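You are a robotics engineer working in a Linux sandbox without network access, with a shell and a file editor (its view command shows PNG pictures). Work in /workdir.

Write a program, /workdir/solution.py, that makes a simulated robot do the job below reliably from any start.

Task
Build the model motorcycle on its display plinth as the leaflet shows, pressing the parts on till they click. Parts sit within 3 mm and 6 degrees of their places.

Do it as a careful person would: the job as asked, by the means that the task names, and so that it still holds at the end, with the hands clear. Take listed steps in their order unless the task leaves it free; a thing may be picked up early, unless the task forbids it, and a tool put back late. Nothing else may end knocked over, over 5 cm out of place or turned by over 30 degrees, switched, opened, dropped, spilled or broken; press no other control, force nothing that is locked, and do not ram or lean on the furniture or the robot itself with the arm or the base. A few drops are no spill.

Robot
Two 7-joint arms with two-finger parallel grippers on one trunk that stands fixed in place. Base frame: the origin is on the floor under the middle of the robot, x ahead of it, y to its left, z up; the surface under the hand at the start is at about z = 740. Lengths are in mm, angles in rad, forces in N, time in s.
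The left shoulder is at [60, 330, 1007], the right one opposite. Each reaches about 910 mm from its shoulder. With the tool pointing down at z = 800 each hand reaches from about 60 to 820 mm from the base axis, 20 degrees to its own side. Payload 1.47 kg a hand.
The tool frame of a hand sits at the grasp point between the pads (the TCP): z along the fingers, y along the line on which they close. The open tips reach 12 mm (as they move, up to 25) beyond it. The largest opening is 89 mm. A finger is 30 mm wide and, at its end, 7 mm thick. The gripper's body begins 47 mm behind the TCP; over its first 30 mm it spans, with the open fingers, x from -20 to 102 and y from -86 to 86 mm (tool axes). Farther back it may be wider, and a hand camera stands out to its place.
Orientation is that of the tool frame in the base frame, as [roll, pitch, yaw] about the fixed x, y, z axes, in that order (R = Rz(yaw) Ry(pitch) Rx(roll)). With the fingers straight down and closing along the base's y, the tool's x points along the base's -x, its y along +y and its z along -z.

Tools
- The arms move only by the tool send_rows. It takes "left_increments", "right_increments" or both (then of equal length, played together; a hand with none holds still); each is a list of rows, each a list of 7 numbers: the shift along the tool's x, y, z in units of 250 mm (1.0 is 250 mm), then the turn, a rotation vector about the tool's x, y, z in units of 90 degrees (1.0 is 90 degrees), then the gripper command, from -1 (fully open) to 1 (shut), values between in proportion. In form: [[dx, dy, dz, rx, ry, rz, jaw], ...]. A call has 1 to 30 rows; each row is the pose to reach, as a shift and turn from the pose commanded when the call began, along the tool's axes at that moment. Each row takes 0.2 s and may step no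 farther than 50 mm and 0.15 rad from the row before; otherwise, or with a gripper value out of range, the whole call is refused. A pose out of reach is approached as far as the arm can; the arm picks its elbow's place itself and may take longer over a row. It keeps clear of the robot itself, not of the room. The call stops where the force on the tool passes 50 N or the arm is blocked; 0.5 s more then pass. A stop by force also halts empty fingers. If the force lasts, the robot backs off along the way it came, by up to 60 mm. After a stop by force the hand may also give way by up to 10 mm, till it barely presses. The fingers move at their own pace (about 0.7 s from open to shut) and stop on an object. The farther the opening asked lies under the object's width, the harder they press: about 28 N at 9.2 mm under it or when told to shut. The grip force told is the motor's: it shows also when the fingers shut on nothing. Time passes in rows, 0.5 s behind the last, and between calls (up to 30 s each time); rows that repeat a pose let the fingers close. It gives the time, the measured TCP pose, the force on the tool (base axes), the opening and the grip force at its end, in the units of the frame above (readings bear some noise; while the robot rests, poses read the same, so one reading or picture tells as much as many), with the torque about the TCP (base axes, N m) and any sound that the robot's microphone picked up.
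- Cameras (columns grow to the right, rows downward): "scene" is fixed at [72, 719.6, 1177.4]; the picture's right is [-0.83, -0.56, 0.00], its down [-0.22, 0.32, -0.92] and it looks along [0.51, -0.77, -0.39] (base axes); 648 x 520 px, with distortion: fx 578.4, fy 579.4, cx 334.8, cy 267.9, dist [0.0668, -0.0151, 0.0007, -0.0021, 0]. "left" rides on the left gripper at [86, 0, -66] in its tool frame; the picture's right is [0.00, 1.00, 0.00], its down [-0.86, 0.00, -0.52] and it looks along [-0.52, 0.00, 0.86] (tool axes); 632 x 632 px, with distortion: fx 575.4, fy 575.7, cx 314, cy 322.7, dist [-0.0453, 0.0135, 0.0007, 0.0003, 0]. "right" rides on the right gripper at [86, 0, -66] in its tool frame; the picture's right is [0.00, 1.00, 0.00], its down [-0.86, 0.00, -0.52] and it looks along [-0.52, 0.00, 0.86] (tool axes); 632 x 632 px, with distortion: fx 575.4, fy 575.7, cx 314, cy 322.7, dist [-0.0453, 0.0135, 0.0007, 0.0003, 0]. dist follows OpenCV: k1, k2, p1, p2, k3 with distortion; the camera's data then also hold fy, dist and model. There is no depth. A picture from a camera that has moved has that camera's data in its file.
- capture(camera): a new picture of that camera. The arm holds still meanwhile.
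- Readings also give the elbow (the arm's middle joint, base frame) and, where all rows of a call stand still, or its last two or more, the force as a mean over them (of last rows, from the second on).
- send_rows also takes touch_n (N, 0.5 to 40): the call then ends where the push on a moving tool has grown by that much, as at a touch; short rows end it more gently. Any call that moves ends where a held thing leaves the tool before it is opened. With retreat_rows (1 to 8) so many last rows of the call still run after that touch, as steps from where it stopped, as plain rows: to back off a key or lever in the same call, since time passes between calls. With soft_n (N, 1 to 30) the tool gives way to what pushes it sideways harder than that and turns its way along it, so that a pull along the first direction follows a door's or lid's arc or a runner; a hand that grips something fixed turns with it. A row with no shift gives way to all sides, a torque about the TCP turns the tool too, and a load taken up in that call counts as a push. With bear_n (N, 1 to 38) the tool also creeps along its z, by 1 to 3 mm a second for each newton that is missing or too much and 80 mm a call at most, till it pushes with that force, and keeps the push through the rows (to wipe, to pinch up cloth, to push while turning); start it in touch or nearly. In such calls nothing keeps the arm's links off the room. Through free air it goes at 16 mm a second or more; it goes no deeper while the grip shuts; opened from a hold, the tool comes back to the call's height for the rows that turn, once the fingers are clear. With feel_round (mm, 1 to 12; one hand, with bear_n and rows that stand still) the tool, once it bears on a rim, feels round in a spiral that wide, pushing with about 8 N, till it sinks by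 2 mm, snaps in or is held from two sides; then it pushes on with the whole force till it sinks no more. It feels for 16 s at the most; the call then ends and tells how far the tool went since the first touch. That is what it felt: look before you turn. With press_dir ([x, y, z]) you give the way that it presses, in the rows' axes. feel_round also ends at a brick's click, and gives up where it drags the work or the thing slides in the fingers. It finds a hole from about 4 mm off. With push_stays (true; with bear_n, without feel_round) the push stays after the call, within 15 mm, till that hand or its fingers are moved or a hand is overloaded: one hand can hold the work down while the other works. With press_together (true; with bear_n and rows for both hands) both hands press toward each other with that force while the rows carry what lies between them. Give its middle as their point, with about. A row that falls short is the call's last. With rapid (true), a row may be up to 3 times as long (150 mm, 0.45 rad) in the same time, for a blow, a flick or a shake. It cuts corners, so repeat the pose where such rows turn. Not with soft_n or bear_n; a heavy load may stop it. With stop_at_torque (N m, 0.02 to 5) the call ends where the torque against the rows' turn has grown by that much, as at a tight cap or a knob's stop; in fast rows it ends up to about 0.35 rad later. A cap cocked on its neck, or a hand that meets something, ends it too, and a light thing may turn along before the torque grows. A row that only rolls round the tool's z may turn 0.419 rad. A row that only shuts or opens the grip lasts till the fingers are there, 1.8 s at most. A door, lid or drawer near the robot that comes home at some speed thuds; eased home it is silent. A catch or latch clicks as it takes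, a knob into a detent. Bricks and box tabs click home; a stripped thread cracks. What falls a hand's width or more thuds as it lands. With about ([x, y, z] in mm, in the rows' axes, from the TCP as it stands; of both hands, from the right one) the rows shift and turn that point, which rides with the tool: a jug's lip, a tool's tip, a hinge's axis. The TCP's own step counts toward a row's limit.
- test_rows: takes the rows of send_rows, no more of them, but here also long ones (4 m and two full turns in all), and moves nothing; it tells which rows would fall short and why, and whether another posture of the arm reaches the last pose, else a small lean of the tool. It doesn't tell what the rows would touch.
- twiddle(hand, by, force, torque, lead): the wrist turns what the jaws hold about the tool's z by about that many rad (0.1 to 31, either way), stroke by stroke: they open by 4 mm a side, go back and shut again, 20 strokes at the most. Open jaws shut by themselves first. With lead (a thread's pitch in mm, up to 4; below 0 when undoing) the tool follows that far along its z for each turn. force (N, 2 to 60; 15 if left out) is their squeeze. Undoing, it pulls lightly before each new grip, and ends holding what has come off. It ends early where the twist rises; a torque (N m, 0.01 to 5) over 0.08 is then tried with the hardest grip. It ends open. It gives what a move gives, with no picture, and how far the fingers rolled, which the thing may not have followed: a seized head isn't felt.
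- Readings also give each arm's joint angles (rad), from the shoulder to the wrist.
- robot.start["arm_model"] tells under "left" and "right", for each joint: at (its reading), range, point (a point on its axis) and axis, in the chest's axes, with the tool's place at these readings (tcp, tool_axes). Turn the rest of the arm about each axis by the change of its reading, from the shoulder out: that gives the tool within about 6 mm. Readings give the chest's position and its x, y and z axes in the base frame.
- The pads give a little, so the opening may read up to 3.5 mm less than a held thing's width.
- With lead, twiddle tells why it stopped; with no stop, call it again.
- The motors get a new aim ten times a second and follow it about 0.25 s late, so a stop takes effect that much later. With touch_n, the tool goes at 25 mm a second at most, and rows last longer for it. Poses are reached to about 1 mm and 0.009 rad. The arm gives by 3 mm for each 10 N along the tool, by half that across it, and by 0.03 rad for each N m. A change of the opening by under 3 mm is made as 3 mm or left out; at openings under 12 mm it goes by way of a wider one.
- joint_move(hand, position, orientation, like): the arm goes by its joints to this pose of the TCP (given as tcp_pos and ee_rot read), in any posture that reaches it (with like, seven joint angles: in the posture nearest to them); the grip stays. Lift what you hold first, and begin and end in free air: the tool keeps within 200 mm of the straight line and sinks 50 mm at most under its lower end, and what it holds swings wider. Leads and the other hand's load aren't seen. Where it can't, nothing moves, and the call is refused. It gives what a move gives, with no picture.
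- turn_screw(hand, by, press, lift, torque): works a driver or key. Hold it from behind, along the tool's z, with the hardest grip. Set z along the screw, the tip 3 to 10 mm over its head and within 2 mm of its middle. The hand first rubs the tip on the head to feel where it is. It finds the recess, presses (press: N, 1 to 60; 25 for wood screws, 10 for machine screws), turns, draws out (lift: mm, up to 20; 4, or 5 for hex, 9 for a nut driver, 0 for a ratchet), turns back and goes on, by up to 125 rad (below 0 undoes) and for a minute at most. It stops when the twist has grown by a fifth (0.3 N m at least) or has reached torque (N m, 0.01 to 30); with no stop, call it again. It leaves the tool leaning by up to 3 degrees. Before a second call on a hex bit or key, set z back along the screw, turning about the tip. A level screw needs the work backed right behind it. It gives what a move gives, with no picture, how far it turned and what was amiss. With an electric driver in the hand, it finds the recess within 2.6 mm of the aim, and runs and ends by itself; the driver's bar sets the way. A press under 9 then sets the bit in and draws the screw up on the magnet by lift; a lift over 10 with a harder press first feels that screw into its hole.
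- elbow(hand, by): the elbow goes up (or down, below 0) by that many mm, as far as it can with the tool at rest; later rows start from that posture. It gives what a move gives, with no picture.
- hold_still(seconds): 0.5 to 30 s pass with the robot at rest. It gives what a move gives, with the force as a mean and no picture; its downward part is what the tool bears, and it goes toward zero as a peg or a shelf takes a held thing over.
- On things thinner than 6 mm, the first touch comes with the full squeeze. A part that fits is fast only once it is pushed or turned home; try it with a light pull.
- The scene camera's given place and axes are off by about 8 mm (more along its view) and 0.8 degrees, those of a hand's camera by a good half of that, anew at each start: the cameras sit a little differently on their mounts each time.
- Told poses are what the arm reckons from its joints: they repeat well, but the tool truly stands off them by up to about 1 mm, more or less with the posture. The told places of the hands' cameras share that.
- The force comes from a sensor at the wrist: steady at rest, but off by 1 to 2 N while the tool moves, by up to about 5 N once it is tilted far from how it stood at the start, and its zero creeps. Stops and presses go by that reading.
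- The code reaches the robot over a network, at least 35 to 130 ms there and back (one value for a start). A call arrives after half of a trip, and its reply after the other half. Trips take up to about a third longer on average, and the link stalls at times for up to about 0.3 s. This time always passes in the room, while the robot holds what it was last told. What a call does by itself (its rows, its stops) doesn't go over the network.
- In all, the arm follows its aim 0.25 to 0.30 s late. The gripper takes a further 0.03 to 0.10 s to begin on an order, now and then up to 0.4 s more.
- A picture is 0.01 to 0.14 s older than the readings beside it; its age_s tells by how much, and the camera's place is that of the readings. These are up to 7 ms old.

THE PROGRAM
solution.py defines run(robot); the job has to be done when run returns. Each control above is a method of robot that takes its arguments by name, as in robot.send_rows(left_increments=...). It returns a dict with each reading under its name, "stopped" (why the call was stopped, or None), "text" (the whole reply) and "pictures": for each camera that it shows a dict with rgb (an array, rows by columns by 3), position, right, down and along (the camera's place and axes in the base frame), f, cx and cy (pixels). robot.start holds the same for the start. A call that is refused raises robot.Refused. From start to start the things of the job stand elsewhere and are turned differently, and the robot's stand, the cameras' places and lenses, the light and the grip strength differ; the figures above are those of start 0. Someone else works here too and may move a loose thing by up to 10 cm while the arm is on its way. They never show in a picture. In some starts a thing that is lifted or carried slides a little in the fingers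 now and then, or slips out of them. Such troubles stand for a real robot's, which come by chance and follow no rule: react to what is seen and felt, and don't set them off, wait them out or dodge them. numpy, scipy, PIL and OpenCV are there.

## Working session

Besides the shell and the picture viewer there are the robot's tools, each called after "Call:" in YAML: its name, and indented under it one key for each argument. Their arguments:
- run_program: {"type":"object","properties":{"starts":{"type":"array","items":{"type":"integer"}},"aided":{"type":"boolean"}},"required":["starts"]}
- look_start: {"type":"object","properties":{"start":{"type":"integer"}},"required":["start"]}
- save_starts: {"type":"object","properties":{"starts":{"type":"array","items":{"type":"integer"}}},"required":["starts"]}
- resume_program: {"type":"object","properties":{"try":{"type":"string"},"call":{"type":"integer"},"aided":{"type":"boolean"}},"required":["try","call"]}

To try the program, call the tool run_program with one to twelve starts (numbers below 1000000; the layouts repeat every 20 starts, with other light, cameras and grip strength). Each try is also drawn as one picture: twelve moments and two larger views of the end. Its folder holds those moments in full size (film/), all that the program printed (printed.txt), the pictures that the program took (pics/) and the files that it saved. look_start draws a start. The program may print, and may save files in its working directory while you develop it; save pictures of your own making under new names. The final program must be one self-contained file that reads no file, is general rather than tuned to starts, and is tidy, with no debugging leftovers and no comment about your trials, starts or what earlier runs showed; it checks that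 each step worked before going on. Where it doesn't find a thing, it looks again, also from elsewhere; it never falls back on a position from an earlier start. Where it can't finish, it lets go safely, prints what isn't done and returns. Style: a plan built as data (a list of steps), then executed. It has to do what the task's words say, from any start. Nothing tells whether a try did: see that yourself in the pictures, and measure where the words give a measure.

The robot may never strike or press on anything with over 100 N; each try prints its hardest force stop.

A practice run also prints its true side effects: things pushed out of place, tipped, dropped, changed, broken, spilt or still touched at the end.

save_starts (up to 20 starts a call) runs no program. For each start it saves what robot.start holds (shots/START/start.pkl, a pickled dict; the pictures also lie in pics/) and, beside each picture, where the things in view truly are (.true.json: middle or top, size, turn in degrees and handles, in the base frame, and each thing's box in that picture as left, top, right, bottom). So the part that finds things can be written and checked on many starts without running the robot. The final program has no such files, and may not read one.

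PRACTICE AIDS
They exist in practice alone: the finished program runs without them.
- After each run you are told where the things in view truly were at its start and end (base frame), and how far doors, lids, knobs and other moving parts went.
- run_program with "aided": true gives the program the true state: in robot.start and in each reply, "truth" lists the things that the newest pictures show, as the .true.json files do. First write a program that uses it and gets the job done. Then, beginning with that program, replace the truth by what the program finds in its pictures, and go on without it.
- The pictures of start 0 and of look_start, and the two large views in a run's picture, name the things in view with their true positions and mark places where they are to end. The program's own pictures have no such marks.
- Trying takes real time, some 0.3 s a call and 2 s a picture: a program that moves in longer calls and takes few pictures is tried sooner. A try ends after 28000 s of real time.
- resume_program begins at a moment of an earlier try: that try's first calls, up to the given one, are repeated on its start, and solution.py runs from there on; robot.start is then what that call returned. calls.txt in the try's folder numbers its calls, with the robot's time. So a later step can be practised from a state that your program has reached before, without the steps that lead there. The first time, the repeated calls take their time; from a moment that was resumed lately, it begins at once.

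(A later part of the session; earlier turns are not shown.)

```bash
cd /workdir && cat src/b_models.py src/c_view.py
```

```text
# ---------------------------------------------------------------- the kit (x to the motorcycle's front, z up)

def chock(paint, x, z, half):
    ramp = prism(paint, -half - 4, half + 4, (16, 0), (37, 0), (37, 11.5), (34, 11.5))
    wall = hull(paint, [(u, half + y, w) for u in (-19, 19) for y, w in ((0, 0), (4, 0), (4, 21), (2, 21), (0, 15.3))])
    return moved(ends(ramp) + pair(wall), shift(x, 0, z))


def wheel(tread, shoulder, half, axle):
    tyre = [(-half, 46.9), (-shoulder, 51.85), (-tread, 53.6), (tread, 53.6), (shoulder, 51.85), (half, 46.9)]
    return moved(lathe('rubber', (0, 0, 0), Y, tyre, 48) + tube('chrome', 2.2, (0, -axle, 0), (0, axle, 0)), shift(0, 0, 53.2))


def rounded(paint, rim, levels):
    """A body that is symmetric in y: its rim (x, half width), scaled and shifted at each level."""
    return hull(paint, [(x * long + ahead, side * y * wide, z) for z, long, wide, ahead in levels
                        for side in (1, -1) for x, y in rim])


TABLE = box('table', -900, 900, -500, 500, -40, -6)
BOARD = box('wood', -440, 440, -250, 100, -6, 0)
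PLINTH = (slab('walnut', -204.5, 204.5, 51.4, 0, 16, 1.5) + box('brass', -34, 34, -48, -39.1, 16, 16.4)
          + slab('black', -62, -33, 32, 16, 36) + slab('black', 16, 46, 32, 16, 36)
          + peg('chrome', (-40, 0, 36), 3, 13.6) + peg('chrome', (24, 0, 36), 3, 13.6)
          + chock('black', -136, 16, 15.4) + chock('black', 136, 16, 12.4))
STANDS = [
    moved(chock('stand', 0, 0, 15.4), shift(-320, 60, 0)),
    moved(chock('stand', 0, 0, 12.4), shift(320, 60, 0)),
    moved(slab('stand', -78.85, -68.85, 5, 0, 8) + slab('stand', 62.15, 72.15, 5, 0, 30), shift(338.15, -85, 0)),
    moved(slab('stand', -55.2, -45.2, 5, 0, 107) + slab('stand', 5.8, 15.8, 14, 0, 10)
          + tube('stand', 2.2, (10.8, -23, 12), (10.8, 23, 12)), shift(350.2, -13, 0)),
    moved(slab('stand', -4.7, 4.8, 13.9, 0, 8) + pair(box('stand', -27.8, -16, 52.2, 58, 0, 27.9)), shift(384.7, -180, 0)),
    moved(slab('stand', -9, 10.3, 5, 0, 8), shift(269.5, -185, 0)),
]
LEAFLET = moved(prism('paper', -420, 420, (130, -6), (310, 330), (450, 330), (450, -6)), turn(Z, 90))

WIDE_WHEEL = wheel(8.2, 11.8, 14.55, 24)
NARROW_WHEEL = wheel(5.2, 8.8, 11.6, 22)
FRAME = (slab('black', -40.2, 75.8, 21, 0, 4) + hole(-10.2, 0, 4, 3.1) + hole(53.8, 0, 4, 3.1)
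         + box('black', -38.2, 15.8, -42, -20.9, 0, 4, 2.5)
         + peg('black', (-30.2, -28.8, 4), 2, 6) + peg('black', (7.8, -28.8, 4), 2, 6)
         + slab('black', -52.2, -27.2, 23.5, 66, 70, 2.5) + lathe('black', (-33.2, 0, 70), Z, [(0, 5), (2, 5)])
         + peg('black', (-33.2, 0, 72), 2, 5.8)
         + slab('black', 101.9, 113.7, 7, 87, 94, 1.5) + peg('black', (107.8, 0, 94), 2, 6)
         + pair(box('black', 41.8, 77.8, 20.9, 36, 0.7, 4, 4.5) + peg('black', (-47.2, 9, 70), 2, 6)
                + tube('black', 2.3, (-37.2, 21.5, 3), (-37.2, 21.5, 66.5))
                + tube('black', 2.3, (-50.05, 21.5, 67.25), (-97.75, 21.5, 40.2))
                + tube('black', 2.3, (-36.7, 21.5, 2.3), (-97.1, 21.5, 33))
                + box('black', -113.7, -98.7, 19.3, 22.8, 36.3, 41) + box('black', -113.7, -109.3, 19.3, 22.8, 26.3, 37)
                + box('black', -103.1, -98.7, 19.3, 22.8, 26.3, 37)
                + tube('black', 2.4, (74.1, 18, 3.5), (81.7, 17.1, 15.8), (106.7, 5, 87))))
ENGINE = (slab('alloy', -44.8, 43, 18, 0, 9.6, 1.5) + cushion('alloy', -44.8, -9.2, 18, 7, 33.2, 3.5, 3, 1)
          + lathe('alloy', (17.05, 0, 18), Y, [(-18, 19.2), (-15, 21.9), (15, 21.9), (18, 19.2)], 24)
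          + moved(ends(moved(lathe('alloy', (0, 0, 0), Z, [(-14, 12.6), (0, 12.6)], 24) + peg('alloy', (0, 0, 0), 3, 12.4),
                             shift(14.5, 0, 38.5) @ turn(Y, 22.5))), shift(17.05, 0, 0))
          + hull('chrome', np.vstack([lathe('chrome', (x, 0, 18.3), Y, [(17, r), (21.5, r), (24, r - 2)])[0][1]
                                      for x, r in ((-27.4, 10.9), (16.05, 9.2))]))
          + lathe('chrome', (17.05, 0, 20.7), Y, [(-17, 10.9), (-21, 9.6), (-22, 8)])
          + box('chrome', -38.2, -15.4, -20.5, -17, 11.4, 28.7))
CYLINDER = (lathe('fins', (0, 0, 0), Z, [(0, 12), (25, 12)], 24) + lathe('fins', (0, 0, 0), Z, [(25, 13.8), (32, 13.8)], 24)
            + lathe('chrome', (0, 0, 0), Z, [(32, 13.85), (36.5, 11.8), (38.8, 10.1), (39, 6)], 24))
EXHAUST = (box('black', -23.8, 25.8, -4.9, 12.2, 0, 6.3, 1.5) + hole(-18.05, 8.1, 6.3, 2.1) + hole(20, 8.1, 6.3, 2.1)
           + tube('chrome', 4.4, (-98.2, 0, 11), (-8, 0, 11)) + tube('chrome', 4.4, (-86.15, 0, 21.3), (-8, 0, 21.3))
           + tube('chrome', 2.9, (-8, 0, 11), (81.7, 0, 12.7), (88, 0, 16.75), (92.8, 1, 45.1), (82.8, 17.2, 61.25))
           + tube('chrome', 2.9, (-8, 0, 21.3), (1.7, 0, 20.8), (8.15, 0, 24.8), (11.6, 1, 47.95), (17.9, 17.9, 61.95)))
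BACKBONE = (slab('black', -79.85, -44, 9, 15.1, 18.7, 1.5) + slab('black', -79.85, -67, 9, 8, 15.1, 1.5)
            + peg('black', (-74.85, 0, 18.7), 2, 6) + peg('black', (-56.85, 0, 18.7), 2, 6)
            + tube('black', 2.7, (-43.8, 0, 17.6), (-30.9, 0, 33.5), (62, 0, 34.8))
            + slab('black', -22.85, 45.15, 7, 32, 38, 2) + peg('black', (-10.85, 0, 38), 2, 6) + peg('black', (35.15, 0, 38), 2, 6)
            + slab('black', 60.15, 74.15, 7, 30, 37, 1.5) + tube('black', 4.9, (75.2, 0, 39.6), (64.6, 0, 59.35))
            + slab('black', 57.15, 71.15, 7, 59, 65, 2.5) + peg('black', (64.15, 0, 65), 2, 6))
FENDER = (arch('blue', -1.3, -7.3, 31.8, 173.7, [(18, 50.9), (17.2, 55.2), (14.2, 57.7), (5, 59.6)], 14)
          + slab('blue', 45.65, 63.65, 14, 29, 35, 1.5) + slab('blue', -9.35, 24.65, 8, 44, 54)
          + peg('blue', (-3.35, 0, 54), 2, 6) + peg('blue', (18.65, 0, 54), 2, 6)
          + moved(cushion('red', -5.8, 5.8, 8.7, -3, 7.65, 2, 2, 0.5), shift(-53.8, 0, 18.2) @ turn(Y, -65))
          + pair(hole(57.65, 9, 35, 2.1) + box('black', -35.35, 24.65, 26.3, 49, 0, 3, 2) + box('black', -9, -2.4, 19.7, 28, 0, 3)
                 + peg('black', (-21.35, 40, 3), 2, 6) + peg('black', (10.65, 40, 3), 2, 6)
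                 + tube('chrome', 1.5, (-33, 22.3, 35.2), (31, 22.3, 35.2))
                 + tube('chrome', 1.4, (-27.7, 22.3, 35.2), (-27.7, 27.7, 24), (-27.7, 27.7, 3))
                 + tube('chrome', 1.4, (18.8, 22.3, 35.2), (18.8, 27.7, 24), (18.8, 27.7, 3))))
SADDLE = rounded('leather', [(-28.4, 5), (-27.55, 13.8), (-22.9, 21.5), (-17.4, 24.7), (-9, 25.05), (-1, 24.2), (7, 20.6),
                             (22.6, 11), (26.45, 6.9), (27.8, 2)],
                 [(0, 1, 1, 0), (7, 1, 1, 0), (10, 0.95, 0.95, 0), (12.3, 0.8, 0.8, 0)])
TANK = (rounded('blue', [(-41.5, 3), (-39.8, 7.8), (-33.5, 13.4), (-19.6, 20.8), (-6, 25.5), (6, 26.6), (17.5, 26.85),
                         (27, 25), (35.9, 20.1), (40.6, 11.2), (41.5, 3)],
                [(0, 1.02, 1.03, 0), (7, 1, 1, 0), (13.6, 0.92, 0.97, 1.7), (20.5, 0.77, 0.85, 3.8), (24, 0.61, 0.61, 7.25),
                 (25.5, 0.3, 0.25, 9)])
        + slab('chrome', -13.5, 25.35, 4.2, 22, 27, 1.5) + pair(lathe('chrome', (20, 14, 18), Z, [(0, 4), (8.7, 4)])))
FORK = (slab('chrome', -56.2, -36.2, 23, 107, 113, 4.5) + hole(-50.2, 0, 113, 2.2)
        + slab('chrome', -29.5, -21.4, 22, 77, 82, 2) + slab('chrome', -21.4, -2.2, 7, 77, 82, 1.5)
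        + peg('chrome', (-17.2, 0, 82), 2, 6) + peg('chrome', (-7.2, 0, 82), 2, 6)
        + arch('blue', 10.8, 12, 39.5, 132.3, [(14.5, 51.8), (14, 54.9), (11.5, 57.2), (4, 58.7)], 9)
        + pair(peg('chrome', (-42.2, 9, 113), 2, 6) + tube('chrome', 2.9, (-41.3, 19, 107.4), (-12.7, 19, 56))
               + tube('alloy', 4.1, (-12.7, 19, 56), (6.9, 19, 20.6)) + box('alloy', 3.3, 18.3, 17.3, 20.8, 14.3, 19)
               + box('alloy', 3.3, 7.7, 17.3, 20.8, 4.3, 15) + box('alloy', 13.9, 18.3, 17.3, 20.8, 4.3, 15)))
HANDLEBAR = (slab('black', -4.9, 5.5, 13.9, 8, 14, 1.5) + tube('chrome', 2, (0, -19, 21.8), (0, 19, 21.8))
             + pair(hole(0.4, 9, 14, 2.1) + tube('chrome', 1.6, (0, 3.2, 14), (0, 3.2, 22))
                    + tube('chrome', 2, (0, 19, 21.8), (-10.8, 40.4, 31.1), (-15.9, 46.7, 31.1))
                    + tube('black', 3.2, (-15.9, 46.7, 31.1), (-26.9, 62, 31.1))
                    + tube('chrome', 0.9, (-10, 40.5, 32), (-6.8, 43.8, 46.3))
                    + lathe('chrome', (-7.3, 45, 51.2), X, [(-0.8, 5.3), (0.8, 5.3)])))
LAMP = (slab('chrome', -8.7, 10, 6, 8, 14, 1.5)
        + lathe('chrome', (0, 0, 27.85), X, [(-12.8, 1), (-10.5, 6), (-7, 9.9), (1, 13.2), (9.7, 14), (11.9, 10.9), (13.5, 5)], 24))
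PANNIER = cushion('leather', -28, 28, 9.5, 0, 28, 4, 1, 0.5) + cushion('leather', -28.4, 28.4, 10, 27, 38, 5, 7.15, 1)
PAD = cushion('leather', -24, 24, 16, 0, 12, 8, 5.4, 0.6)


# ---------------------------------------------------------------- pictures

class View:
    """One picture with its lens."""

    def __init__(self, picture):
        self.rgb = np.asarray(picture['rgb'])[..., :3]
        self.smooth = cv2.GaussianBlur(self.rgb.astype(np.float32), (0, 0), 0.7)
        self.f = np.array([picture['f'], picture.get('fy', picture['f'])])
        self.centre = np.array([picture['cx'], picture['cy']])
        self.dist = np.array(picture.get('dist', np.zeros(5)), float)
        u, _, v = np.linalg.svd(np.array([picture['right'], picture['down'], picture['along']], float).T)
        self.told = pose(u @ v, picture['position'])
        self.size = np.array(self.rgb.shape[1::-1])

    def project(self, points):
        """Pixels of points given in the camera's frame."""
        x, y = np.clip(points[..., :2] / np.maximum(points[..., 2:], 1), -1.5, 1.5).reshape(-1, 2).T
        k1, k2, p1, p2, k3 = self.dist
        r = x * x + y * y
        g = 1 + r * (k1 + r * (k2 + r * k3))
        u = x * g + 2 * p1 * x * y + p2 * (r + 2 * x * x)
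        v = y * g + p1 * (r + 2 * y * y) + 2 * p2 * x * y
        return (np.c_[u, v] * self.f + self.centre).reshape(points.shape[:-1] + (2,))

    def inside(self, pixels, margin=3):
        return ((pixels > margin) & (pixels < self.size - 1 - margin)).all(-1)

    def edges(self, shape, T, others, spacing=3.0, margin=3):
        """Visible edge points of a shape at pose T (camera frame); others are (shape, pose) that may hide them.

        Returns their indices in the shape, their pixels, the outward normals in the picture and the
        change of each pixel along its normal for a shift of the point (camera frame)."""
        rays = inv(T)[:3, 3] - shape.points
        front, other = (rays * shape.face).sum(1), (rays * shape.other_face).sum(1)
        pick = np.nonzero(((front > 0) != (other > 0)) | (shape.crease & (front > 0)))[0]
        points = apply(T, shape.points[pick])
        pixels = self.project(points)
        along = self.project(points + 0.1 * shape.tangent[pick] @ T[:3, :3].T) - pixels
        run = np.cumsum(np.linalg.norm(along, axis=1) * 10 * shape.step[pick]) // spacing
        keep = np.nonzero((np.diff(run, prepend=-1) > 0) & self.inside(pixels, margin) & (points[:, 2] > 20))[0]
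        for body, B in others:
            if len(keep):
                keep = keep[~body.hides(inv(B)[:3, 3], apply(inv(B), points[keep]))]
        pick, points, pixels = pick[keep], points[keep], pixels[keep]
        normal = unit(along[keep, ::-1] * [1, -1])
        slope = np.c_[normal * self.f, -(normal * self.f * points[:, :2]).sum(1) / points[:, 2]] / points[:, 2:]
        outward = np.where((slope * ((shape.face + shape.other_face)[pick] @ T[:3, :3].T)).sum(1) < 0, -1, 1)[:, None]
        return pick, pixels, normal * outward, slope * outward

    def steps(self, pixels, normal, reach):
        """The colour steps along each normal, within reach pixels: their offsets and strengths (0 to 1)."""
        offsets = np.arange(-reach - 2, reach + 3, dtype=np.float32)
        line = pixels[:, None] + offsets[:, None] * normal[:, None]
        colour = sum(cv2.remap(self.smooth, (line + k * normal[:, None, ::-1] * [1, -1]).astype(np.float32), None,
                               cv2.INTER_LINEAR, borderMode=cv2.BORDER_REPLICATE) for k in (-1.5, 0, 1.5)) / 3
        rise = np.linalg.norm(colour[:, 2:] - colour[:, :-2], axis=2)
        before, peak, after = rise[:, :-2], rise[:, 1:-1], rise[:, 2:]
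        contrast = peak / (colour[:, 2:-2].mean(2) + 40)
        strength = np.where((peak > before) & (peak >= after), contrast ** 2 / (contrast ** 2 + 0.2 ** 2), 0)
        where = offsets[2:-2] + 0.5 * (before - after) / np.minimum(before - 2 * peak + after, -1e-3)
        best = np.argsort(-strength, axis=1)[:, :4]
        return np.take_along_axis(where, best, 1).clip(-reach - 1, reach + 1), np.take_along_axis(strength, best, 1)

    def ridges(self):
        """For eight directions of the normal: how clearly (0 to 1) such an edge passes close to each pixel."""
        gx, gy = (cv2.Sobel(self.smooth, cv2.CV_32F, *order) / 4 for order in ((1, 0), (0, 1)))
        angle = np.arctan2(2 * (gx * gy).sum(2), (gx * gx - gy * gy).sum(2))
        contrast = (gx * gx + gy * gy).sum(2) / (self.smooth.mean(2) + 40) ** 2
        strength = contrast / (contrast + 0.25 ** 2)
        maps = [strength * (0.5 + 0.5 * np.cos(angle - k * np.pi / 4)) ** 5 for k in range(8)]
        maps = np.array([cv2.GaussianBlur(cv2.dilate(m, np.ones((3, 3))), (0, 0), 1.5) for m in maps])
        return (1.3 * (maps - 0.8 * maps.mean(0))).clip(0, 1)


def match(where, strength, expected, spread):
    """Softly assign each edge point to the colour steps near its expected offset: (offset, weight)."""
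    like = strength * np.exp(-0.5 * ((where - expected[:, None]) / spread) ** 2)
    total = like.sum(1)
    return (like * where).sum(1) / (total + 1e-9), total / (total + 0.25)
```

```bash
cd /workdir && cat src/d_hand.py src/e_scene.py
```

```text
# ---------------------------------------------------------------- the hands

OPEN = 88.9
FINGER = (slab('hand', -15.3, 15.3, 3.6, -39, 0) + box('hand', -8, 8, 3, 10, -43, -6.5)
          + box('hand', -14.5, 14.5, -1.6, 15.5, -51, -36) + tube('hand', 8, (-12, 22.4, -58), (12, 22.4, -58)))
FINGER, FINGER_SHADOW = (Shape(moved([(paint, p + margin * np.sign(p - p.mean(0))) for paint, p in FINGER], shift(0, 3.6, 0)))
                         for margin in (0, 0.8))
KNUCKLE = Shape(hull('hand', [(x, y, z) for x in (-7, 7) for y, z in ((0, -6), (54, 19), (41, 45), (0, 6))]))
PALM = Shape(hull('hand', [(a * x, b * 52, z) for x, z in ((22, -47), (33, -150)) for a in (1, -1) for b in (1, -1)])
             + slab('hand', -49, -28, 15, -117, -84) + tube('hand', 46, (0, 0, -150), (0, 0, -290))
             + prism('hand', -16, 16, (61, -84), (88, -62), (102, -84), (75, -103)) + tube('hand', 6, (30, 0, -120), (70, 0, -92)))


def tip(width):
    """How far the fingertips reach beyond the TCP at this opening."""
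    return np.sqrt(55 ** 2 - (width / 2 - 9) ** 2) - 30


def gripper(T, width, finger=FINGER):
    """The gripper at the pose T as a list of (shape, pose), the fingers first."""
    sides = [T, T @ turn(Z, 180)]
    swing = turn(X, 40.15 - np.degrees(np.arcsin((width / 2 - 9) / 55)))
    return ([(finger, S @ shift(0, width / 2, tip(width))) for S in sides]
            + [(KNUCKLE, S @ shift(0, 35, -88) @ swing) for S in sides] + [(PALM, T)])


class Trouble(Exception):
    """Something didn't go as it should."""


class Link:
    """The robot, with its latest readings and the sounds of the clips so far."""

    def __init__(self, robot):
        self.robot, self.reply, self.sounds = robot, robot.start, []

    def call(self, name, **arguments):
        try:
            self.reply = getattr(self.robot, name)(**arguments)
        except self.robot.Refused as refusal:
            raise Trouble(f'{name} was refused: {refusal}') from refusal
        self.sounds += re.findall('snap|pop', str(self.reply.get('heard')))
        return self.reply['stopped']


class Hand:
    """One arm. Its poses are those of the TCP in the board's frame."""

    def __init__(self, link, side):
        self.link, self.side, self.sign = link, side, 1 if side == 'left' else -1
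        self.other = None
        self.jaw, self.load, self.load_width = -1.0, None, 0
        self.site = self.mean_site = np.eye(4)      # the board in the base frame: as seen last, and on the whole
        start = link.robot.start
        self.told_mount = self.mount = inv(self.told) @ View(start['pictures'][side]).told     # the camera on the tool
        model = start['arm_model'][side]
        chest = pose(np.transpose(start['chest axes']), start['chest position'])
        self.pivots, self.axes = apply(chest, model['point']), unit(model['axis']) @ chest[:3, :3].T
        self.rest, self.limits = np.array(model['at']), np.array(model['range'])
        self.rest_tool = chest @ pose(Rotation.from_matrix(np.transpose(model['tool_axes'])).as_matrix(), model['tcp'])

    def read(self, name):
        return np.array(self.link.reply[f'{self.side}_{name}'])

    @property
    def told(self):
        return pose(Rotation.from_euler('xyz', self.read('ee_rot')).as_matrix(), self.read('tcp_pos'))

    @property
    def tool(self):
        return inv(self.site) @ self.told

    @property
    def width(self):
        return float(self.read('width'))

    @property
    def force(self):
        return self.read('wrist_force') @ self.site[:3, :3]

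    @property
    def shoulder(self):
        return apply(inv(self.site), self.pivots[1])

    def bodies(self, T):
        """The gripper and what it holds, with the tool at T."""
        return gripper(T, self.width) + ([(self.load.shape, T @ self.load.pose)] if self.load else [])

    def view(self, picture=None):
        view = View(picture or self.link.robot.capture(camera=self.side)['pictures'][self.side])
        view.hand, view.width, view.told, view.error = self, self.width, view.told @ inv(self.told_mount), np.eye(4)
        view.other = inv(self.other.tool) @ self.tool, self.other.width
        return view

    def forward(self, joints):
        """The tool's pose (base frame) at these joint angles, and its Jacobian."""
        R, p, pivots, axes = np.eye(3), np.zeros(3), np.zeros((7, 3)), np.zeros((7, 3))
        for k, step in enumerate(Rotation.from_rotvec(self.axes * (joints - self.rest)[:, None]).as_matrix()):
            pivots[k], axes[k] = R @ self.pivots[k] + p, R @ self.axes[k]
            R = R @ step
            p = pivots[k] - R @ self.pivots[k]
        T = pose(R, p) @ self.rest_tool
        return T, np.c_[np.cross(axes, T[:3, 3] - pivots) / 300, axes].T

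    def follow(self, path, joints=None):
        """The joint angles at the end of a path, or None where it leaves the arm's reach."""
        joints = self.read('joint angles') if joints is None else joints
        for goal in path:
            goal = self.site @ goal
            for _ in range(12):
                T, J = self.forward(joints)
                miss = np.r_[(goal - T)[:3, 3] / 300, Rotation.from_matrix(goal[:3, :3] @ T[:3, :3].T).as_rotvec()]
                if np.abs(miss).max() < 0.005:
                    break
                ease = 1 - ((joints - self.limits.mean(1)) / np.ptp(self.limits, axis=1) * 2) ** 6 * 0.95
                step = ease * (J.T @ np.linalg.solve(J * ease @ J.T + 1e-3 * np.eye(6), miss))
                joints = np.clip(joints + step, self.limits[:, 0] + 0.05, self.limits[:, 1] - 0.05)
            else:
                return None
        return joints

    def reaches(self, T):
        """Whether the arm, set out from its first posture, gets to T and can draw back from there, with some to spare."""
        spare = shift(10 * unit((T[:3, 3] - self.shoulder) * [1, 1, 0])) @ T
        return any(self.follow(line(inv(self.site) @ self.rest_tool, spare, 60, extra)[::2]
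                               + [spare @ shift(0, 0, -70), spare], self.rest) is not None for extra in (0, 360, -360))

    def rows(self, path):
        back = inv(self.tool)
        rows = [[*map(float, to_twist(back @ T) / np.repeat([250, np.pi / 2], 3)), self.jaw] for T in path]
        return {f'{self.side}_increments': rows}

    def send(self, path, **options):
        """Runs through the poses; returns why it was stopped, if it was."""
        for k in range(0, len(path), 19):
            lead = line(self.tool, path[k], 49)
            if len(lead) > 2:
                return 'the arm fell short'
            stopped = self.link.call('send_rows', **self.rows(lead + path[k + 1:k + 19]), **options)
            self.check_load()
            if stopped:
                return stopped
        return None

    def check_load(self):
        if self.load and self.width < max(self.load_width - 2.5, 1.2):
            self.link.call('send_rows', **self.rows([self.tool] * 2))
            self.load_width = self.width
            if self.width < 1.2:
                part = self.let_go()
                part.known = False
                raise Trouble(f'the {part.name} slipped out of the fingers')

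    def go(self, goal, step=40, **options):
        return self.send(line(self.tool, goal, step), **options)

    def set_jaw(self, width):
        self.jaw = float(np.clip(1 - 2 * width / OPEN, -1, 1))

    def spread(self, width):
        self.set_jaw(width)
        for _ in range(3):
            self.send([self.tool] * 2)
            if self.width > width - 3.5 if width else self.read('finger_force') > 15:
                return

    def take(self, part):
        part.pose, part.hand, part.base = inv(self.tool) @ part.place, self, None
        self.load, self.load_width = part, self.width

    def let_go(self):
        part, self.load = self.load, None
        if part.hand is self:
            part.pose, part.hand = part.place, None
        return part


# ---------------------------------------------------------------- the scene

COARSE = ((24, 12), (14, 6), (7, 3), (4, 1.4), (3, 0.8))    # (pixels searched, pixels of doubt) for each round of a fit
FINE = COARSE[2:]
ARM_DOUBT = (0.5, 0.5, 0.5, 0.0012, 0.0012, 0.0012)


class Thing:
    """A rigid body. Its pose is in the board's frame, in its base's once it is mounted, or in the tool's while it is held."""

    def __init__(self, name, solids, T, twins=()):
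        self.name, self.shape, self.pose, self.twins = name, Shape(solids), T, twins
        self.hand = self.base = None
        self.known, self.fast, self.picks = True, False, []
        self.score, self.seen = 0.0, 0

    @property
    def place(self):
        return self.hand.tool @ self.pose if self.hand else self.base.pose @ self.pose if self.base else self.pose

    @property
    def shown(self):
        return self.known and (not self.base or self.base.known)

    @property
    def middle(self):
        return apply(self.place, self.shape.middle)


def camera(view):
    return inv(view.hand.mean_site) @ view.told @ view.error @ view.hand.mount


class Scene:
    def __init__(self):
        self.board, self.plinth = Thing('board', BOARD, np.eye(4)), Thing('plinth', PLINTH, np.eye(4))
        self.things = [self.board, self.plinth] + [Thing('stand', solids, np.eye(4)) for solids in STANDS]
        self.leaflet = Shape(LEAFLET)
        self.floors = [(Shape(TABLE), np.eye(4)), (self.board.shape, np.eye(4))]

    def in_view(self, view):
        """The known things that may show in a picture, with their poses in the camera's frame."""
        back, shown = inv(camera(view)), {}
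        for thing in self.things:
            T = inv(view.hand.mount) @ thing.pose if thing.hand is view.hand else back @ thing.place
            centre = apply(T, thing.shape.middle)
            if thing.shown and np.abs(centre[:2]).max() < 0.6 * centre[2] + 1.2 * thing.shape.radius:
                shown[thing] = T
        return shown

    def covers(self, view, shown):
        fingers = gripper(inv(view.hand.mount), view.width, FINGER_SHADOW)[:2]
        tool, width = view.other
        other = gripper(inv(tool @ view.hand.mount), width, FINGER_SHADOW) if np.linalg.norm(tool[:3, 3]) < 300 else []
        return [(thing.shape, T) for thing, T in shown.items()] + fingers + other

    def fit(self, views, free, levels=FINE, doubt=ARM_DOUBT, calibrate=False, only=None):
        """Moves the free things, and the cameras a little, till the models' edges lie on those in the pictures.

        free maps a thing to (frame, doubt): how far it may shift and turn along that frame's axes. With calibrate,
        the place of the camera on the hand and that of the board are found too. Each thing gets a score, the
        share of its edges that the pictures bear out, and the number of its edge points that were seen."""
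        hand = views[0].hand
        doubts = {**{view: doubt for view in views}, **{thing: d for thing, (_, d) in free.items()}}
        if calibrate:
            doubts.update(site=(20, 20, 10, 0.01, 0.01, 0.05), mount=(6, 6, 8, 0.01, 0.01, 0.01))
        slot = {key: slice(6 * k, 6 * k + 6) for k, key in enumerate(doubts)}
        stiff = np.concatenate(list(doubts.values())).clip(1e-5) ** -2.0
        total = np.zeros(len(stiff))
        for reach, spread in levels:
            found = []
            for view in views:
                shown = self.in_view(view)
                covers, far = self.covers(view, shown), 150 + 2.0 * abs(camera(view)[2, 3])
                for thing, T in shown.items():
                    if only and thing not in only:
                        continue
                    pick, pixels, normal, slope = view.edges(thing.shape, T, covers, 8 if thing is self.board else 3.5)
                    points = apply(T, thing.shape.points[pick])
                    near = points[:, 2] < far
                    if near.sum() < 4:
                        continue
                    frames = {}
                    if thing in free:
                        frames[thing] = 1, T @ inv(thing.pose) @ free[thing][0]
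                    if thing.base in free:
                        frames[thing.base] = 1, inv(camera(view)) @ free[thing.base][0]
                    if thing.hand is not view.hand:
                        frames[view] = -1, inv(view.hand.mount)
                    if calibrate:
                        frames.update(site=(1, inv(camera(view))), mount=(-1, np.eye(4)))
                    J = np.zeros((near.sum(), len(stiff)))
                    for key, (sign, frame) in frames.items():
                        pull = sign * slope[near] @ frame[:3, :3]
                        J[:, slot[key]] = np.c_[pull, np.cross(apply(inv(frame), points[near]), pull)]
                    found.append((thing, J, *view.steps(pixels[near], normal[near], reach)))
            for thing in only or self.things:
                thing.score, thing.seen = 0.0, 0
            if not found:
                return
            J, where, strength = (np.vstack([entry[k] for entry in found]) for k in (1, 2, 3))
            change = np.zeros(len(stiff))
            for _ in range(6):
                offset, weight = match(where, strength, J @ change, spread)
                weighted = J.T * weight / (4 * spread ** 2 + 1)
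                change = np.linalg.solve(weighted @ J + np.diag(stiff), weighted @ offset - stiff * total)
            total += change
            for view in views:
                view.error = view.error @ from_twist(change[slot[view]])
            for thing, (frame, _) in free.items():
                thing.pose = frame @ from_twist(change[slot[thing]]) @ inv(frame) @ thing.pose
            if calibrate:
                hand.site = hand.mean_site = hand.mean_site @ from_twist(change[slot['site']])
                hand.mount = hand.mount @ from_twist(change[slot['mount']])
        weight = match(where, strength, J @ change, 1.2)[1]
        owner = np.concatenate([[id(thing)] * len(rows) for thing, rows, _, _ in found])
        for thing in {entry[0] for entry in found}:
            mine = owner == id(thing)
            thing.score, thing.seen = weight[mine].sum() / (mine.sum() + 5) / 0.8, mine.sum()

    def search(self, views, shape, turns, centre, half, floor=0, count=6):
        """The likeliest (evidence, pose) of a shape that rests at the height floor, within half of centre, turned in one of the given ways."""
        cell, level = 2.0, 3.0
        starts = []
        for T in turns:
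            corners = apply(T, shape.vertices)
            starts.append(shift(*(centre - apply(T, shape.middle)[:2]), floor - corners[:, 2].min()) @ T)
        top = max(apply(T, shape.vertices)[:, 2].max() for T in starts)
        window = (2 * np.asarray(half) / cell).astype(int) + 1
        origin = np.r_[centre - shape.radius - cell - half, floor]
        counts = np.r_[window + int(2 * shape.radius / cell) + 4, int((top - floor) / level) + 2]
        grid = origin + np.moveaxis(np.indices([*counts[:2], 1]), 0, -1)[:, :, 0] * cell
        volumes = []
        for view in views:
            back, maps = inv(camera(view)), np.round(100 * self.unexplained(view)).astype(np.int8)
            maps[:, 0, 0] = 0
            volume = np.zeros((8, counts[2], *counts[:2]), np.int8)
            for k in range(counts[2]):
                pixels = view.project(apply(back, grid + k * level * Z))
                u, v = np.moveaxis(np.where(view.inside(pixels)[..., None], pixels + 0.5, 0).astype(int), -1, 0)
                volume[:, k] = maps[:, v, u]
            volumes.append((view, back, np.lib.stride_tricks.sliding_window_view(volume, window, (2, 3))))
        found = []
        for T in starts:
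            total = np.zeros(window)
            for view, back, volume in volumes:
                spacing = max(4, shape.radius * view.f[0] / apply(back @ T, shape.middle)[2] / 10)
                pick, _, normal, _ = view.edges(shape, back @ T, [(shape, back @ T)], spacing, -999)
                way = np.round(np.arctan2(normal[:, 1], normal[:, 0]) * 8 / np.pi).astype(int) % 8
                i, j, k = np.round((apply(T, shape.points[pick]) - origin - [*half, 0]) / [cell, cell, level]).astype(int).T
                total += volume[way, k, i, j].sum(0, dtype=np.int32) * spacing / 100
            best = np.unravel_index(total.argmax(), window)
            found.append((total.max(), shift(*(np.array(best) * cell - half), 0) @ T))
        chosen = []
        for evidence, T in sorted(found, key=lambda entry: -entry[0]):
            corners = apply(T, shape.vertices[::5])
            if all(np.abs(corners - apply(U, shape.vertices[::5])).max() > 12 for _, U in chosen):
                chosen.append((evidence, T))
                if len(chosen) == count:
                    break
        return chosen

    def unexplained(self, view):
        """The picture's ridges as evidence for or against a thing that isn't known yet; none where known things cover it."""
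        mask = np.zeros(view.size[::-1], np.uint8)
        shown = self.in_view(view)
        covers = self.covers(view, shown)
        for shape, T in covers:
            if shape in (self.board.shape, self.plinth.shape):
                for u, v in view.edges(shape, T, covers, 2)[1].astype(int):
                    mask[v - 1:v + 2, u - 1:u + 2] = 1
            else:
                for corners in shape.corners:
                    cv2.fillConvexPoly(mask, cv2.convexHull(view.project(apply(T, corners)).astype(np.int32)), 1)
        return (view.ridges() - 0.2) * (1 - cv2.dilate(mask, np.ones((5, 5))))

    def heights(self, margin):
        """A map of the highest thing within the margin, in cells of 4 mm, from -800 to 800 mm."""
        grid = np.full((400, 400), 20 if all(thing.known for thing in self.things) else 115, np.float32)
        grid[:, 232:] = np.maximum(grid[:, 232:], 90)
        grid[95:305] = np.maximum(grid[95:305], np.clip((np.arange(400) * 4 - 800 - 130) * 336 / 180, 0, 330))
        for thing in self.things[1:]:
            if thing.known and not thing.hand:
                points = apply(thing.place, thing.shape.cloud)
                np.maximum.at(grid, tuple(np.clip(points[:, :2] / 4 + 200, 0, 399).astype(int).T), points[:, 2])
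        return cv2.dilate(grid, cv2.getStructuringElement(cv2.MORPH_ELLIPSE, (2 * int(margin / 4) + 1,) * 2))

    def lifts(self, bodies, poses):
        """By how much the bodies, carried to each of the poses, have to be raised to pass over everything."""
        cloud = np.vstack([apply(T, shape.cloud[::4]) for shape, T in bodies])
        points = np.array([apply(T, cloud) for T in poses])
        i, j = np.moveaxis(np.clip(points[..., :2] / 4 + 200, 0, 399).astype(int), -1, 0)
        return (self.heights(14)[i, j] + 15 - points[..., 2]).max(1).clip(0)

    def obstacles(self, but=None):
        things = [thing for thing in self.things[1:] if thing.shown and thing is not but and not thing.hand]
        return [(thing.shape, thing.place) for thing in things] + [(self.leaflet, np.eye(4))]
```

```bash
cd /workdir && cat src/f_plan.py src/g_job.py
```

```text
# ---------------------------------------------------------------- the plan

Grip = namedtuple('Grip', 'tool width opening cost')
Press = namedtuple('Press', 'point yaw steadied', defaults=[False])
Step = namedtuple('Step', 'name solids laid seat depth grips press twins way', defaults=[None, (np.eye(4),), Z])
Step.__doc__ = """One part: its model, where the kit lays it on the board, its seat on the plinth, how deep its pegs go in,
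how to hold it, where to press it if it has a clip, the turns that leave it the same, and the side that it comes in from."""


def grips(tips, width, across=Y, spare=14):
    """Ways to hold an upright part from above with the fingertips about a point, closing along across."""
    x = np.cross(across, -Z)
    T = shift(tips) @ facing(np.cross(x, across), x)
    return [Grip(T @ turn(Y, lean) @ turn(Z, flip) @ shift(0, 0, -tip(width)), width, width + spare, 6 * abs(lean) + flip / 4)
            for lean in (0, 15, -15, 30, -30) for flip in (0, 180)]


@lru_cache
def pinches(shape):
    """All ways to take a shape with the pads flat on opposite sides of it."""
    cell, found = 1.5, []
    axis = np.arange(-np.ceil(shape.radius / cell) - 14, np.ceil(shape.radius / cell) + 15) * cell
    centre = (len(axis) // 2,) * 2
    for closing in [np.eye(4)] + [turn(Y, a) @ turn(Z, 90) for a in range(0, 180, 30)]:
        depths = shape.depths(shift(shape.middle) @ closing, axis)
        for angle in range(0, 360, 15):
            spin = cv2.getRotationMatrix2D(centre, -angle, 1)
            near, far = (cv2.warpAffine(depth, spin, depth.shape, flags=cv2.INTER_NEAREST, borderMode=cv2.BORDER_REPLICATE)
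                         for depth in depths)
            low, high = (reduce(depth, np.ones((36, 23)), anchor=(11, 34)) for reduce, depth in ((cv2.erode, near), (cv2.dilate, far)))
            firm = cv2.dilate(far - near, np.r_[np.ones((10, 13)), np.zeros((3, 13))].astype(np.uint8), anchor=(6, 12))
            for i, j in 3 * np.argwhere(((firm > high - low - 1) & (firm > 2.5) & (firm < 70))[::3, ::3]):
                width, tips = float(firm[i, j]), np.array([axis[j], (low[i, j] + high[i, j]) / 2, axis[i]])
                tool = shift(shape.middle) @ closing @ turn(Y, angle) @ shift(tips - tip(width) * Z)
                found.append(Grip(tool, width, width + 12, np.linalg.norm(tips - 10 * Z) + 100 / width))
    return sorted(found, key=lambda grip: grip.cost)


HALF_TURN = (np.eye(4), turn(Z, 180))
SPIN = tuple(turn(Z, a) for a in range(0, 360, 15))
ROLL = tuple(about((0, 0, 53.2), turn(Y, a)) @ T for T in HALF_TURN for a in range(0, 360, 15))

PLAN = [
    Step('wide wheel', WIDE_WHEEL, (-320, 60), shift(-136, 0, 16), 20, grips((0, 0, 78), 29), twins=ROLL),
    Step('frame', FRAME, (-111.8, -120), shift(-29.8, 0, 36), 13, grips((-38, 0, 42), 47.6), Press((21.8, 0, 4), 0)),
    Step('engine', ENGINE, (95.8, -120), shift(-7.2, 0, 40), 10, grips((12, 1, 8), 46), Press((17, 0, 42), 90)),
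    Step('rear cylinder', CYLINDER, (185, -110), shift(-4.65, 0, 78.5) @ turn(Y, -22.5), 13, grips((0, 0, 16), 27.6), twins=SPIN),
    Step('front cylinder', CYLINDER, (185, -172), shift(24.35, 0, 78.5) @ turn(Y, 22.5), 13, grips((0, 0, 16), 27.6), twins=SPIN),
    Step('exhaust', EXHAUST, (-91.1, -213.4), shift(-42.1, -36.4, 40), 6,
         grips((8.1, -2, 29), 5.8, (0.96, -0.248, -0.133)), Press((-16, -8, 25.7), 90)),
    Step('backbone', BACKBONE, (338.15, -85), shift(10.85, 0, 100), 6, grips((14, 0, 25), 14, spare=10), Press((12, 0, 38), 0)),
    Step('fender', FENDER, (-324.65, -55), shift(-134.65, 0, 77), 6, grips((8, 0, 38.5), 36), Press((52.5, 0, 35), 90)),
    Step('saddle', SADDLE, (-378.7, -150), shift(-66, 0, 118.7), 6, grips((-8, 0, 1.5), 50), Press((8, 0, 12.3), 0)),
    Step('tank', TANK, (84, -205), shift(22.5, 0, 138), 6, grips((8, 0, 1.5), 55), Press((2, 0, 27), 0)),
    Step('narrow wheel', NARROW_WHEEL, (320, 60), shift(136, 0, 16), 20, grips((0, 0, 78), 23.2), twins=ROLL, way=(0.3, 0, 1)),
    Step('fork', FORK, (350.2, -13), shift(125.2, 0, 58), 10, grips((-40, 0, 95), 46), Press((-55, 0, 113), 90, True)),
    Step('lamp', LAMP, (269.5, -185), shift(112.5, 0, 132), 6, grips((6, 0, 18), 28), Press((6, 0, 41.8), 90, True)),
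    Step('handlebar', HANDLEBAR, (384.7, -180), shift(82.6, 0, 163), 6,
         grips((0.3, 0, 9.5), 10.4, X, spare=10), Press((0, 0, 23.8), 180, True)),
    Step('right pannier', PANNIER, (-375, -213), shift(-140, -40, 80), 6, grips((0, -5, 12), 56.8, -X), twins=HALF_TURN),
    Step('left pannier', PANNIER, (-280, -213), shift(-140, 40, 80), 6, grips((0, 5, 12), 56.8, X), twins=HALF_TURN),
    Step('pillion pad', PAD, (-280, -150), shift(-127, 0, 131), 6, grips((0, 0, 1.5), 32), twins=HALF_TURN),
]


# ---------------------------------------------------------------- moving about and looking

BOARD_TOP = 746
LAID_DOUBT = (3, 3, 0.2, 0.003, 0.003, 0.05)
LOOSE_DOUBT = (4, 4, 3, 0.1, 0.1, 0.1)
PLINTH_DOUBT = (1.5, 1.5, 0.05, 0.0005, 0.0005, 0.005)
HELD_DOUBT = (1.5, 0.3, 1.0, 0.01, 0.03, 0.015)
SEATED_DOUBT = (1.5, 1.5, 1, 0.02, 0.02, 0.02)
SURE, LIKELY = 0.62, 0.48   # scores


class Bench:
    """The two hands over the board: how they get about, and how they find things."""

    def __init__(self, robot):
        self.link, self.scene = Link(robot), Scene()
        self.hands = self.left, self.right = Hand(self.link, 'left'), Hand(self.link, 'right')
        self.left.other, self.right.other = self.right, self.left
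        self.parts = {step.name: Thing(step.name, step.solids, shift(*step.laid, 0), step.twins) for step in PLAN}
        self.scene.things += self.parts.values()

    def above(self, hand, T):
        """The pose T, raised till the hand and its load are over everything."""
        return shift(0, 0, self.scene.lifts(hand.bodies(np.eye(4)), [T])[0]) @ T

    def route(self, hand, goal):
        """A path that leads over everything to the goal, or above it; None if the arm can't go it."""
        start, other = hand.tool, hand.other.bodies(hand.other.tool)
        for extra in (0, 360, -360):
            direct = [start] + line(start, goal, 10, extra)
            lift = self.scene.lifts(hand.bodies(np.eye(4)), direct)
            lift = (lift - 6 * np.abs(np.subtract.outer(*[np.arange(len(lift))] * 2))).max(1)
            raised = [shift(0, 0, h) @ T for h, T in zip(lift, direct)]
            path = line(start, raised[0]) if lift[0] > 1 else []
            for T, after in zip(raised[1:], raised[2:] + [None]):
                if after is None or len(line(path[-1] if path else start, after, 45)) > 1:
                    path.append(T)
            path += line(raised[-1], self.above(hand, goal), 25)
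            if hand.follow(path) is not None and all(gap(hand.bodies(T), other) > 10 for T in path):
                return path
        return None

    def travel(self, hand, goal):
        """Goes to the goal, or as far above it as things demand."""
        path = self.route(hand, goal)
        stopped = hand.send(path) if path else None
        if stopped and 'force' in stopped:
            raise Trouble(f'the {hand.side} hand met something on its way')
        if not path or np.any(np.greater(apart(hand.tool, path[-1]), 4)):
            log('swing', hand.side, tw(goal), stopped, bool(path))  #dev
            self.swing(hand, goal)

    def swing(self, hand, goal):
        """Gets to the goal in another posture of the arm, which is taken up high over the table."""
        hand.go(shift(0, 0, max(0, 330 - hand.tool[2, 3])) @ hand.tool)
        via = pose((hand.site @ goal)[:3, :3], (400, hand.sign * 300, BOARD_TOP + 330))
        self.link.call('joint_move', hand=hand.side, position=via[:3, 3].tolist(),
                       orientation=Rotation.from_matrix(via[:3, :3]).as_euler('xyz').tolist(), like=hand.rest.tolist())
        hand.check_load()
        path = self.route(hand, goal)
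        if not path or hand.send(path) or np.any(np.greater(apart(hand.tool, path[-1]), 4)):
            raise Trouble(f'the {hand.side} hand does not get to where it is needed')

    def approach(self, hand, goal, back):
        """Goes from above to the goal, the last stretch along the tool and feeling its way."""
        if hand.go(goal @ shift(0, 0, -back), 18) or hand.go(goal, 5, touch_n=6) and apart(hand.tool, goal)[0] > 2.5:
            raise Trouble(f'the {hand.side} hand touched something too early')

    def withdraw(self, hand, back=55):
        hand.go(hand.tool @ shift(0, 0, -back), 15)

    def park(self, hand):
        """Takes a hand out of the other's way, with its fingers down."""
        if hand.sign * hand.told[1, 3] < 400 or hand.tool[2, 3] < 230:
            spot = apply(inv(hand.site), (340, hand.sign * 440, BOARD_TOP + 260))
            self.travel(hand, shift(spot) @ facing(-Z, hand.tool[:3, 0]))

    def aim(self, hand, point, distance, R):
        """The tool's pose, turned as R, from which the camera looks at a point."""
        return shift(point - apply(R @ hand.mount, (0, 0, distance))) @ R

    def look(self, hand, free, levels=COARSE[1:]):
        """Takes a picture, fits the free things to it and corrects the hand's idea of its own place."""
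        view = hand.view()
        self.scene.fit([view], free, levels, only=[thing for thing in self.scene.things if thing in free or thing.base in free])
        hand.site = view.told @ inv(camera(view) @ inv(hand.mount))
        return view

    def retry(self, views, thing, free, starts):
        """Fits a thing from several starting poses and keeps the best."""
        results, only = [], [other for other in self.scene.things if thing in (other, other.base)]
        for thing.pose in starts:
            self.scene.fit(views, free(), COARSE[1:], doubt=np.zeros(6), only=only)
            results.append((thing.score, thing.pose))
        thing.score, thing.pose = max(results, key=lambda result: result[0])
        return thing.score

    def find_board(self, hand):
        """Finds the plinth, and by it the board: in the first picture, or else from other places."""
        scene = self.scene
        for spot in (None, (380, 100), (380, -60), (460, 220), (300, 100)):
            if spot:
                hand.other.go(inv(hand.other.site) @ shift(340, -hand.sign * 440, BOARD_TOP + 330) @ DOWN)
                hand.go(inv(hand.site) @ shift(spot[0], hand.sign * spot[1], BOARD_TOP + 330) @ DOWN)
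            view = hand.view(None if spot else self.link.robot.start['pictures'][hand.side])
            for thing in scene.things:
                thing.known = False
            found = scene.search([view], scene.plinth.shape, [turn(Z, a) for a in range(-120, -59, 2)],
                                 apply(inv(hand.mean_site), (570, 0, 0))[:2], (200, 320), BOARD_TOP)
            for thing in scene.things:
                thing.known = True
            hand.site = hand.mean_site = found[0][1]
            scene.fit([view], {}, COARSE, calibrate=True, only=scene.things[:2])
            log('board', hand.side, spot, tw(hand.site), scene.plinth.score, scene.plinth.seen, scene.board.score)  #dev
            if scene.plinth.score > 0.4:
                return view
            hand.site, hand.mean_site, hand.mount = np.eye(4), np.eye(4), hand.told_mount
        raise Trouble('the plinth is not to be seen')

    def calibrate(self, hand, view):
        """Looks at the hand's half of the board from several sides, to learn how the camera sits and what is where."""
        scene, views = self.scene, [view]
        centre = hand.shoulder[0].clip(-170, 170)
        for x, yaw, lean in ((centre, 90, 30), (-hand.sign * 330, 90, 0), (centre, 180, 0), (-hand.sign * 330, 240, 20), (centre, 270, 0)):
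            goal = self.aim(hand, np.array([x, -75, 20]), 300, turn(Z, 90 + hand.sign * yaw) @ turn(Y, lean) @ DOWN)
            while not self.route(hand, goal) and apart(goal, hand.tool)[0] > 30:
                goal = shift(30 * unit(hand.tool[:3, 3] - goal[:3, 3])) @ goal
            self.travel(hand, goal)
            views.append(hand.view())
            scene.fit(views, {}, COARSE[1:], calibrate=True, only=scene.things[:2])
        scene.fit(views, {part: loose(part, (0.5, 0.5, 0.1, 0.001, 0.001, 0.01)) for part in self.parts.values()}, calibrate=True)
        log('cal', hand.side, tw(inv(hand.told_mount) @ hand.mount), tw(hand.site))  #dev
        return views

    def survey(self):
        first = [self.find_board(hand) for hand in self.hands]
        views = []
        for hand, view in reversed(list(zip(self.hands, first))):
            self.park(hand.other)
            views += self.calibrate(hand, view)
        self.scene.fit(views, {}, FINE[-1:])
        log('survey', {p.name: (round(p.score, 2), int(p.seen)) for p in self.parts.values()}); save(self, 'cal', views)  #dev
        self.find_missing(self.parts.values())

    def find_missing(self, parts):
        """Looks for those of the parts that the last fit didn't find."""
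        missing = [part for part in parts if part.score < LIKELY]
        for part in missing:
            part.known = False
        for part in sorted(missing, key=lambda part: -part.shape.radius):
            self.locate(part)

    def views_of(self, point, distance, count):
        """Pictures of a point from several sides."""
        hand = min(self.hands, key=lambda hand: np.linalg.norm(point - hand.shoulder) + 300 * bool(hand.load))
        self.park(hand.other)
        if not hand.load:
            hand.set_jaw(OPEN)
        views, yaw = [], np.degrees(np.arctan2(-hand.tool[1, 0], -hand.tool[0, 0]))
        for by, lean in ((0, 25), (0, -5), (70, 0), (-70, 0), (140, 0), (-140, 0), (70, 25), (-70, 25), (180, 25)):
            goal = self.aim(hand, point, distance, turn(Z, yaw + by) @ turn(Y, lean) @ DOWN)
            if len(views) < count and self.route(hand, goal):
                self.travel(hand, goal)
                views.append(hand.view())
        if views:
            self.scene.fit(views, {})
        return views

    def recognise(self, views, thing, turns, spot, half):
        """Puts a thing where it fits the pictures best; returns its score."""
        thing.known = False
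        found = self.scene.search(views, thing.shape, turns, spot, (half, half), -2)
        thing.known = True
        self.retry(views, thing, lambda: {thing: loose(thing)}, [T for _, T in found])
        thing.known = thing.score > LIKELY
        log('recognise', thing.name, len(turns), [round(e) for e, _ in found], thing.score, tw(thing.pose))  #dev
        return thing.score

    def locate(self, thing):
        """Looks for a thing that isn't where it was: first about there, then farther and farther away."""
        last = thing.middle[:2]
        thing.pose, thing.base, thing.known = thing.place, None, False
        rests = [np.eye(4)] + ([] if thing is self.scene.plinth else thing.shape.rests(thing.twins))
        turns = [turn(Z, a) @ T for T in rests for a in np.arange(0, 360, min(12, 600 / thing.shape.radius))]
        spots = sorted(product(range(-480, 481, 240), (-180, 50)), key=lambda spot: np.linalg.norm(spot - last))
        for spot in map(np.array, [last] + spots):
            views = self.views_of(np.r_[spot, 15], 340, 3)
            save(self, 'locate ' + thing.name, views)  #dev
            if views and self.recognise(views, thing, turns, spot, 140) > LIKELY:
                shot(self, views[0], 'found ' + thing.name, [thing])  #dev
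                return
        raise Trouble(f'the {thing.name} is nowhere to be seen')


def loose(thing, doubt=LOOSE_DOUBT):
    """The freedom of a thing to shift, and to turn about its middle."""
    return shift(apply(thing.pose, thing.shape.middle)), doubt
```

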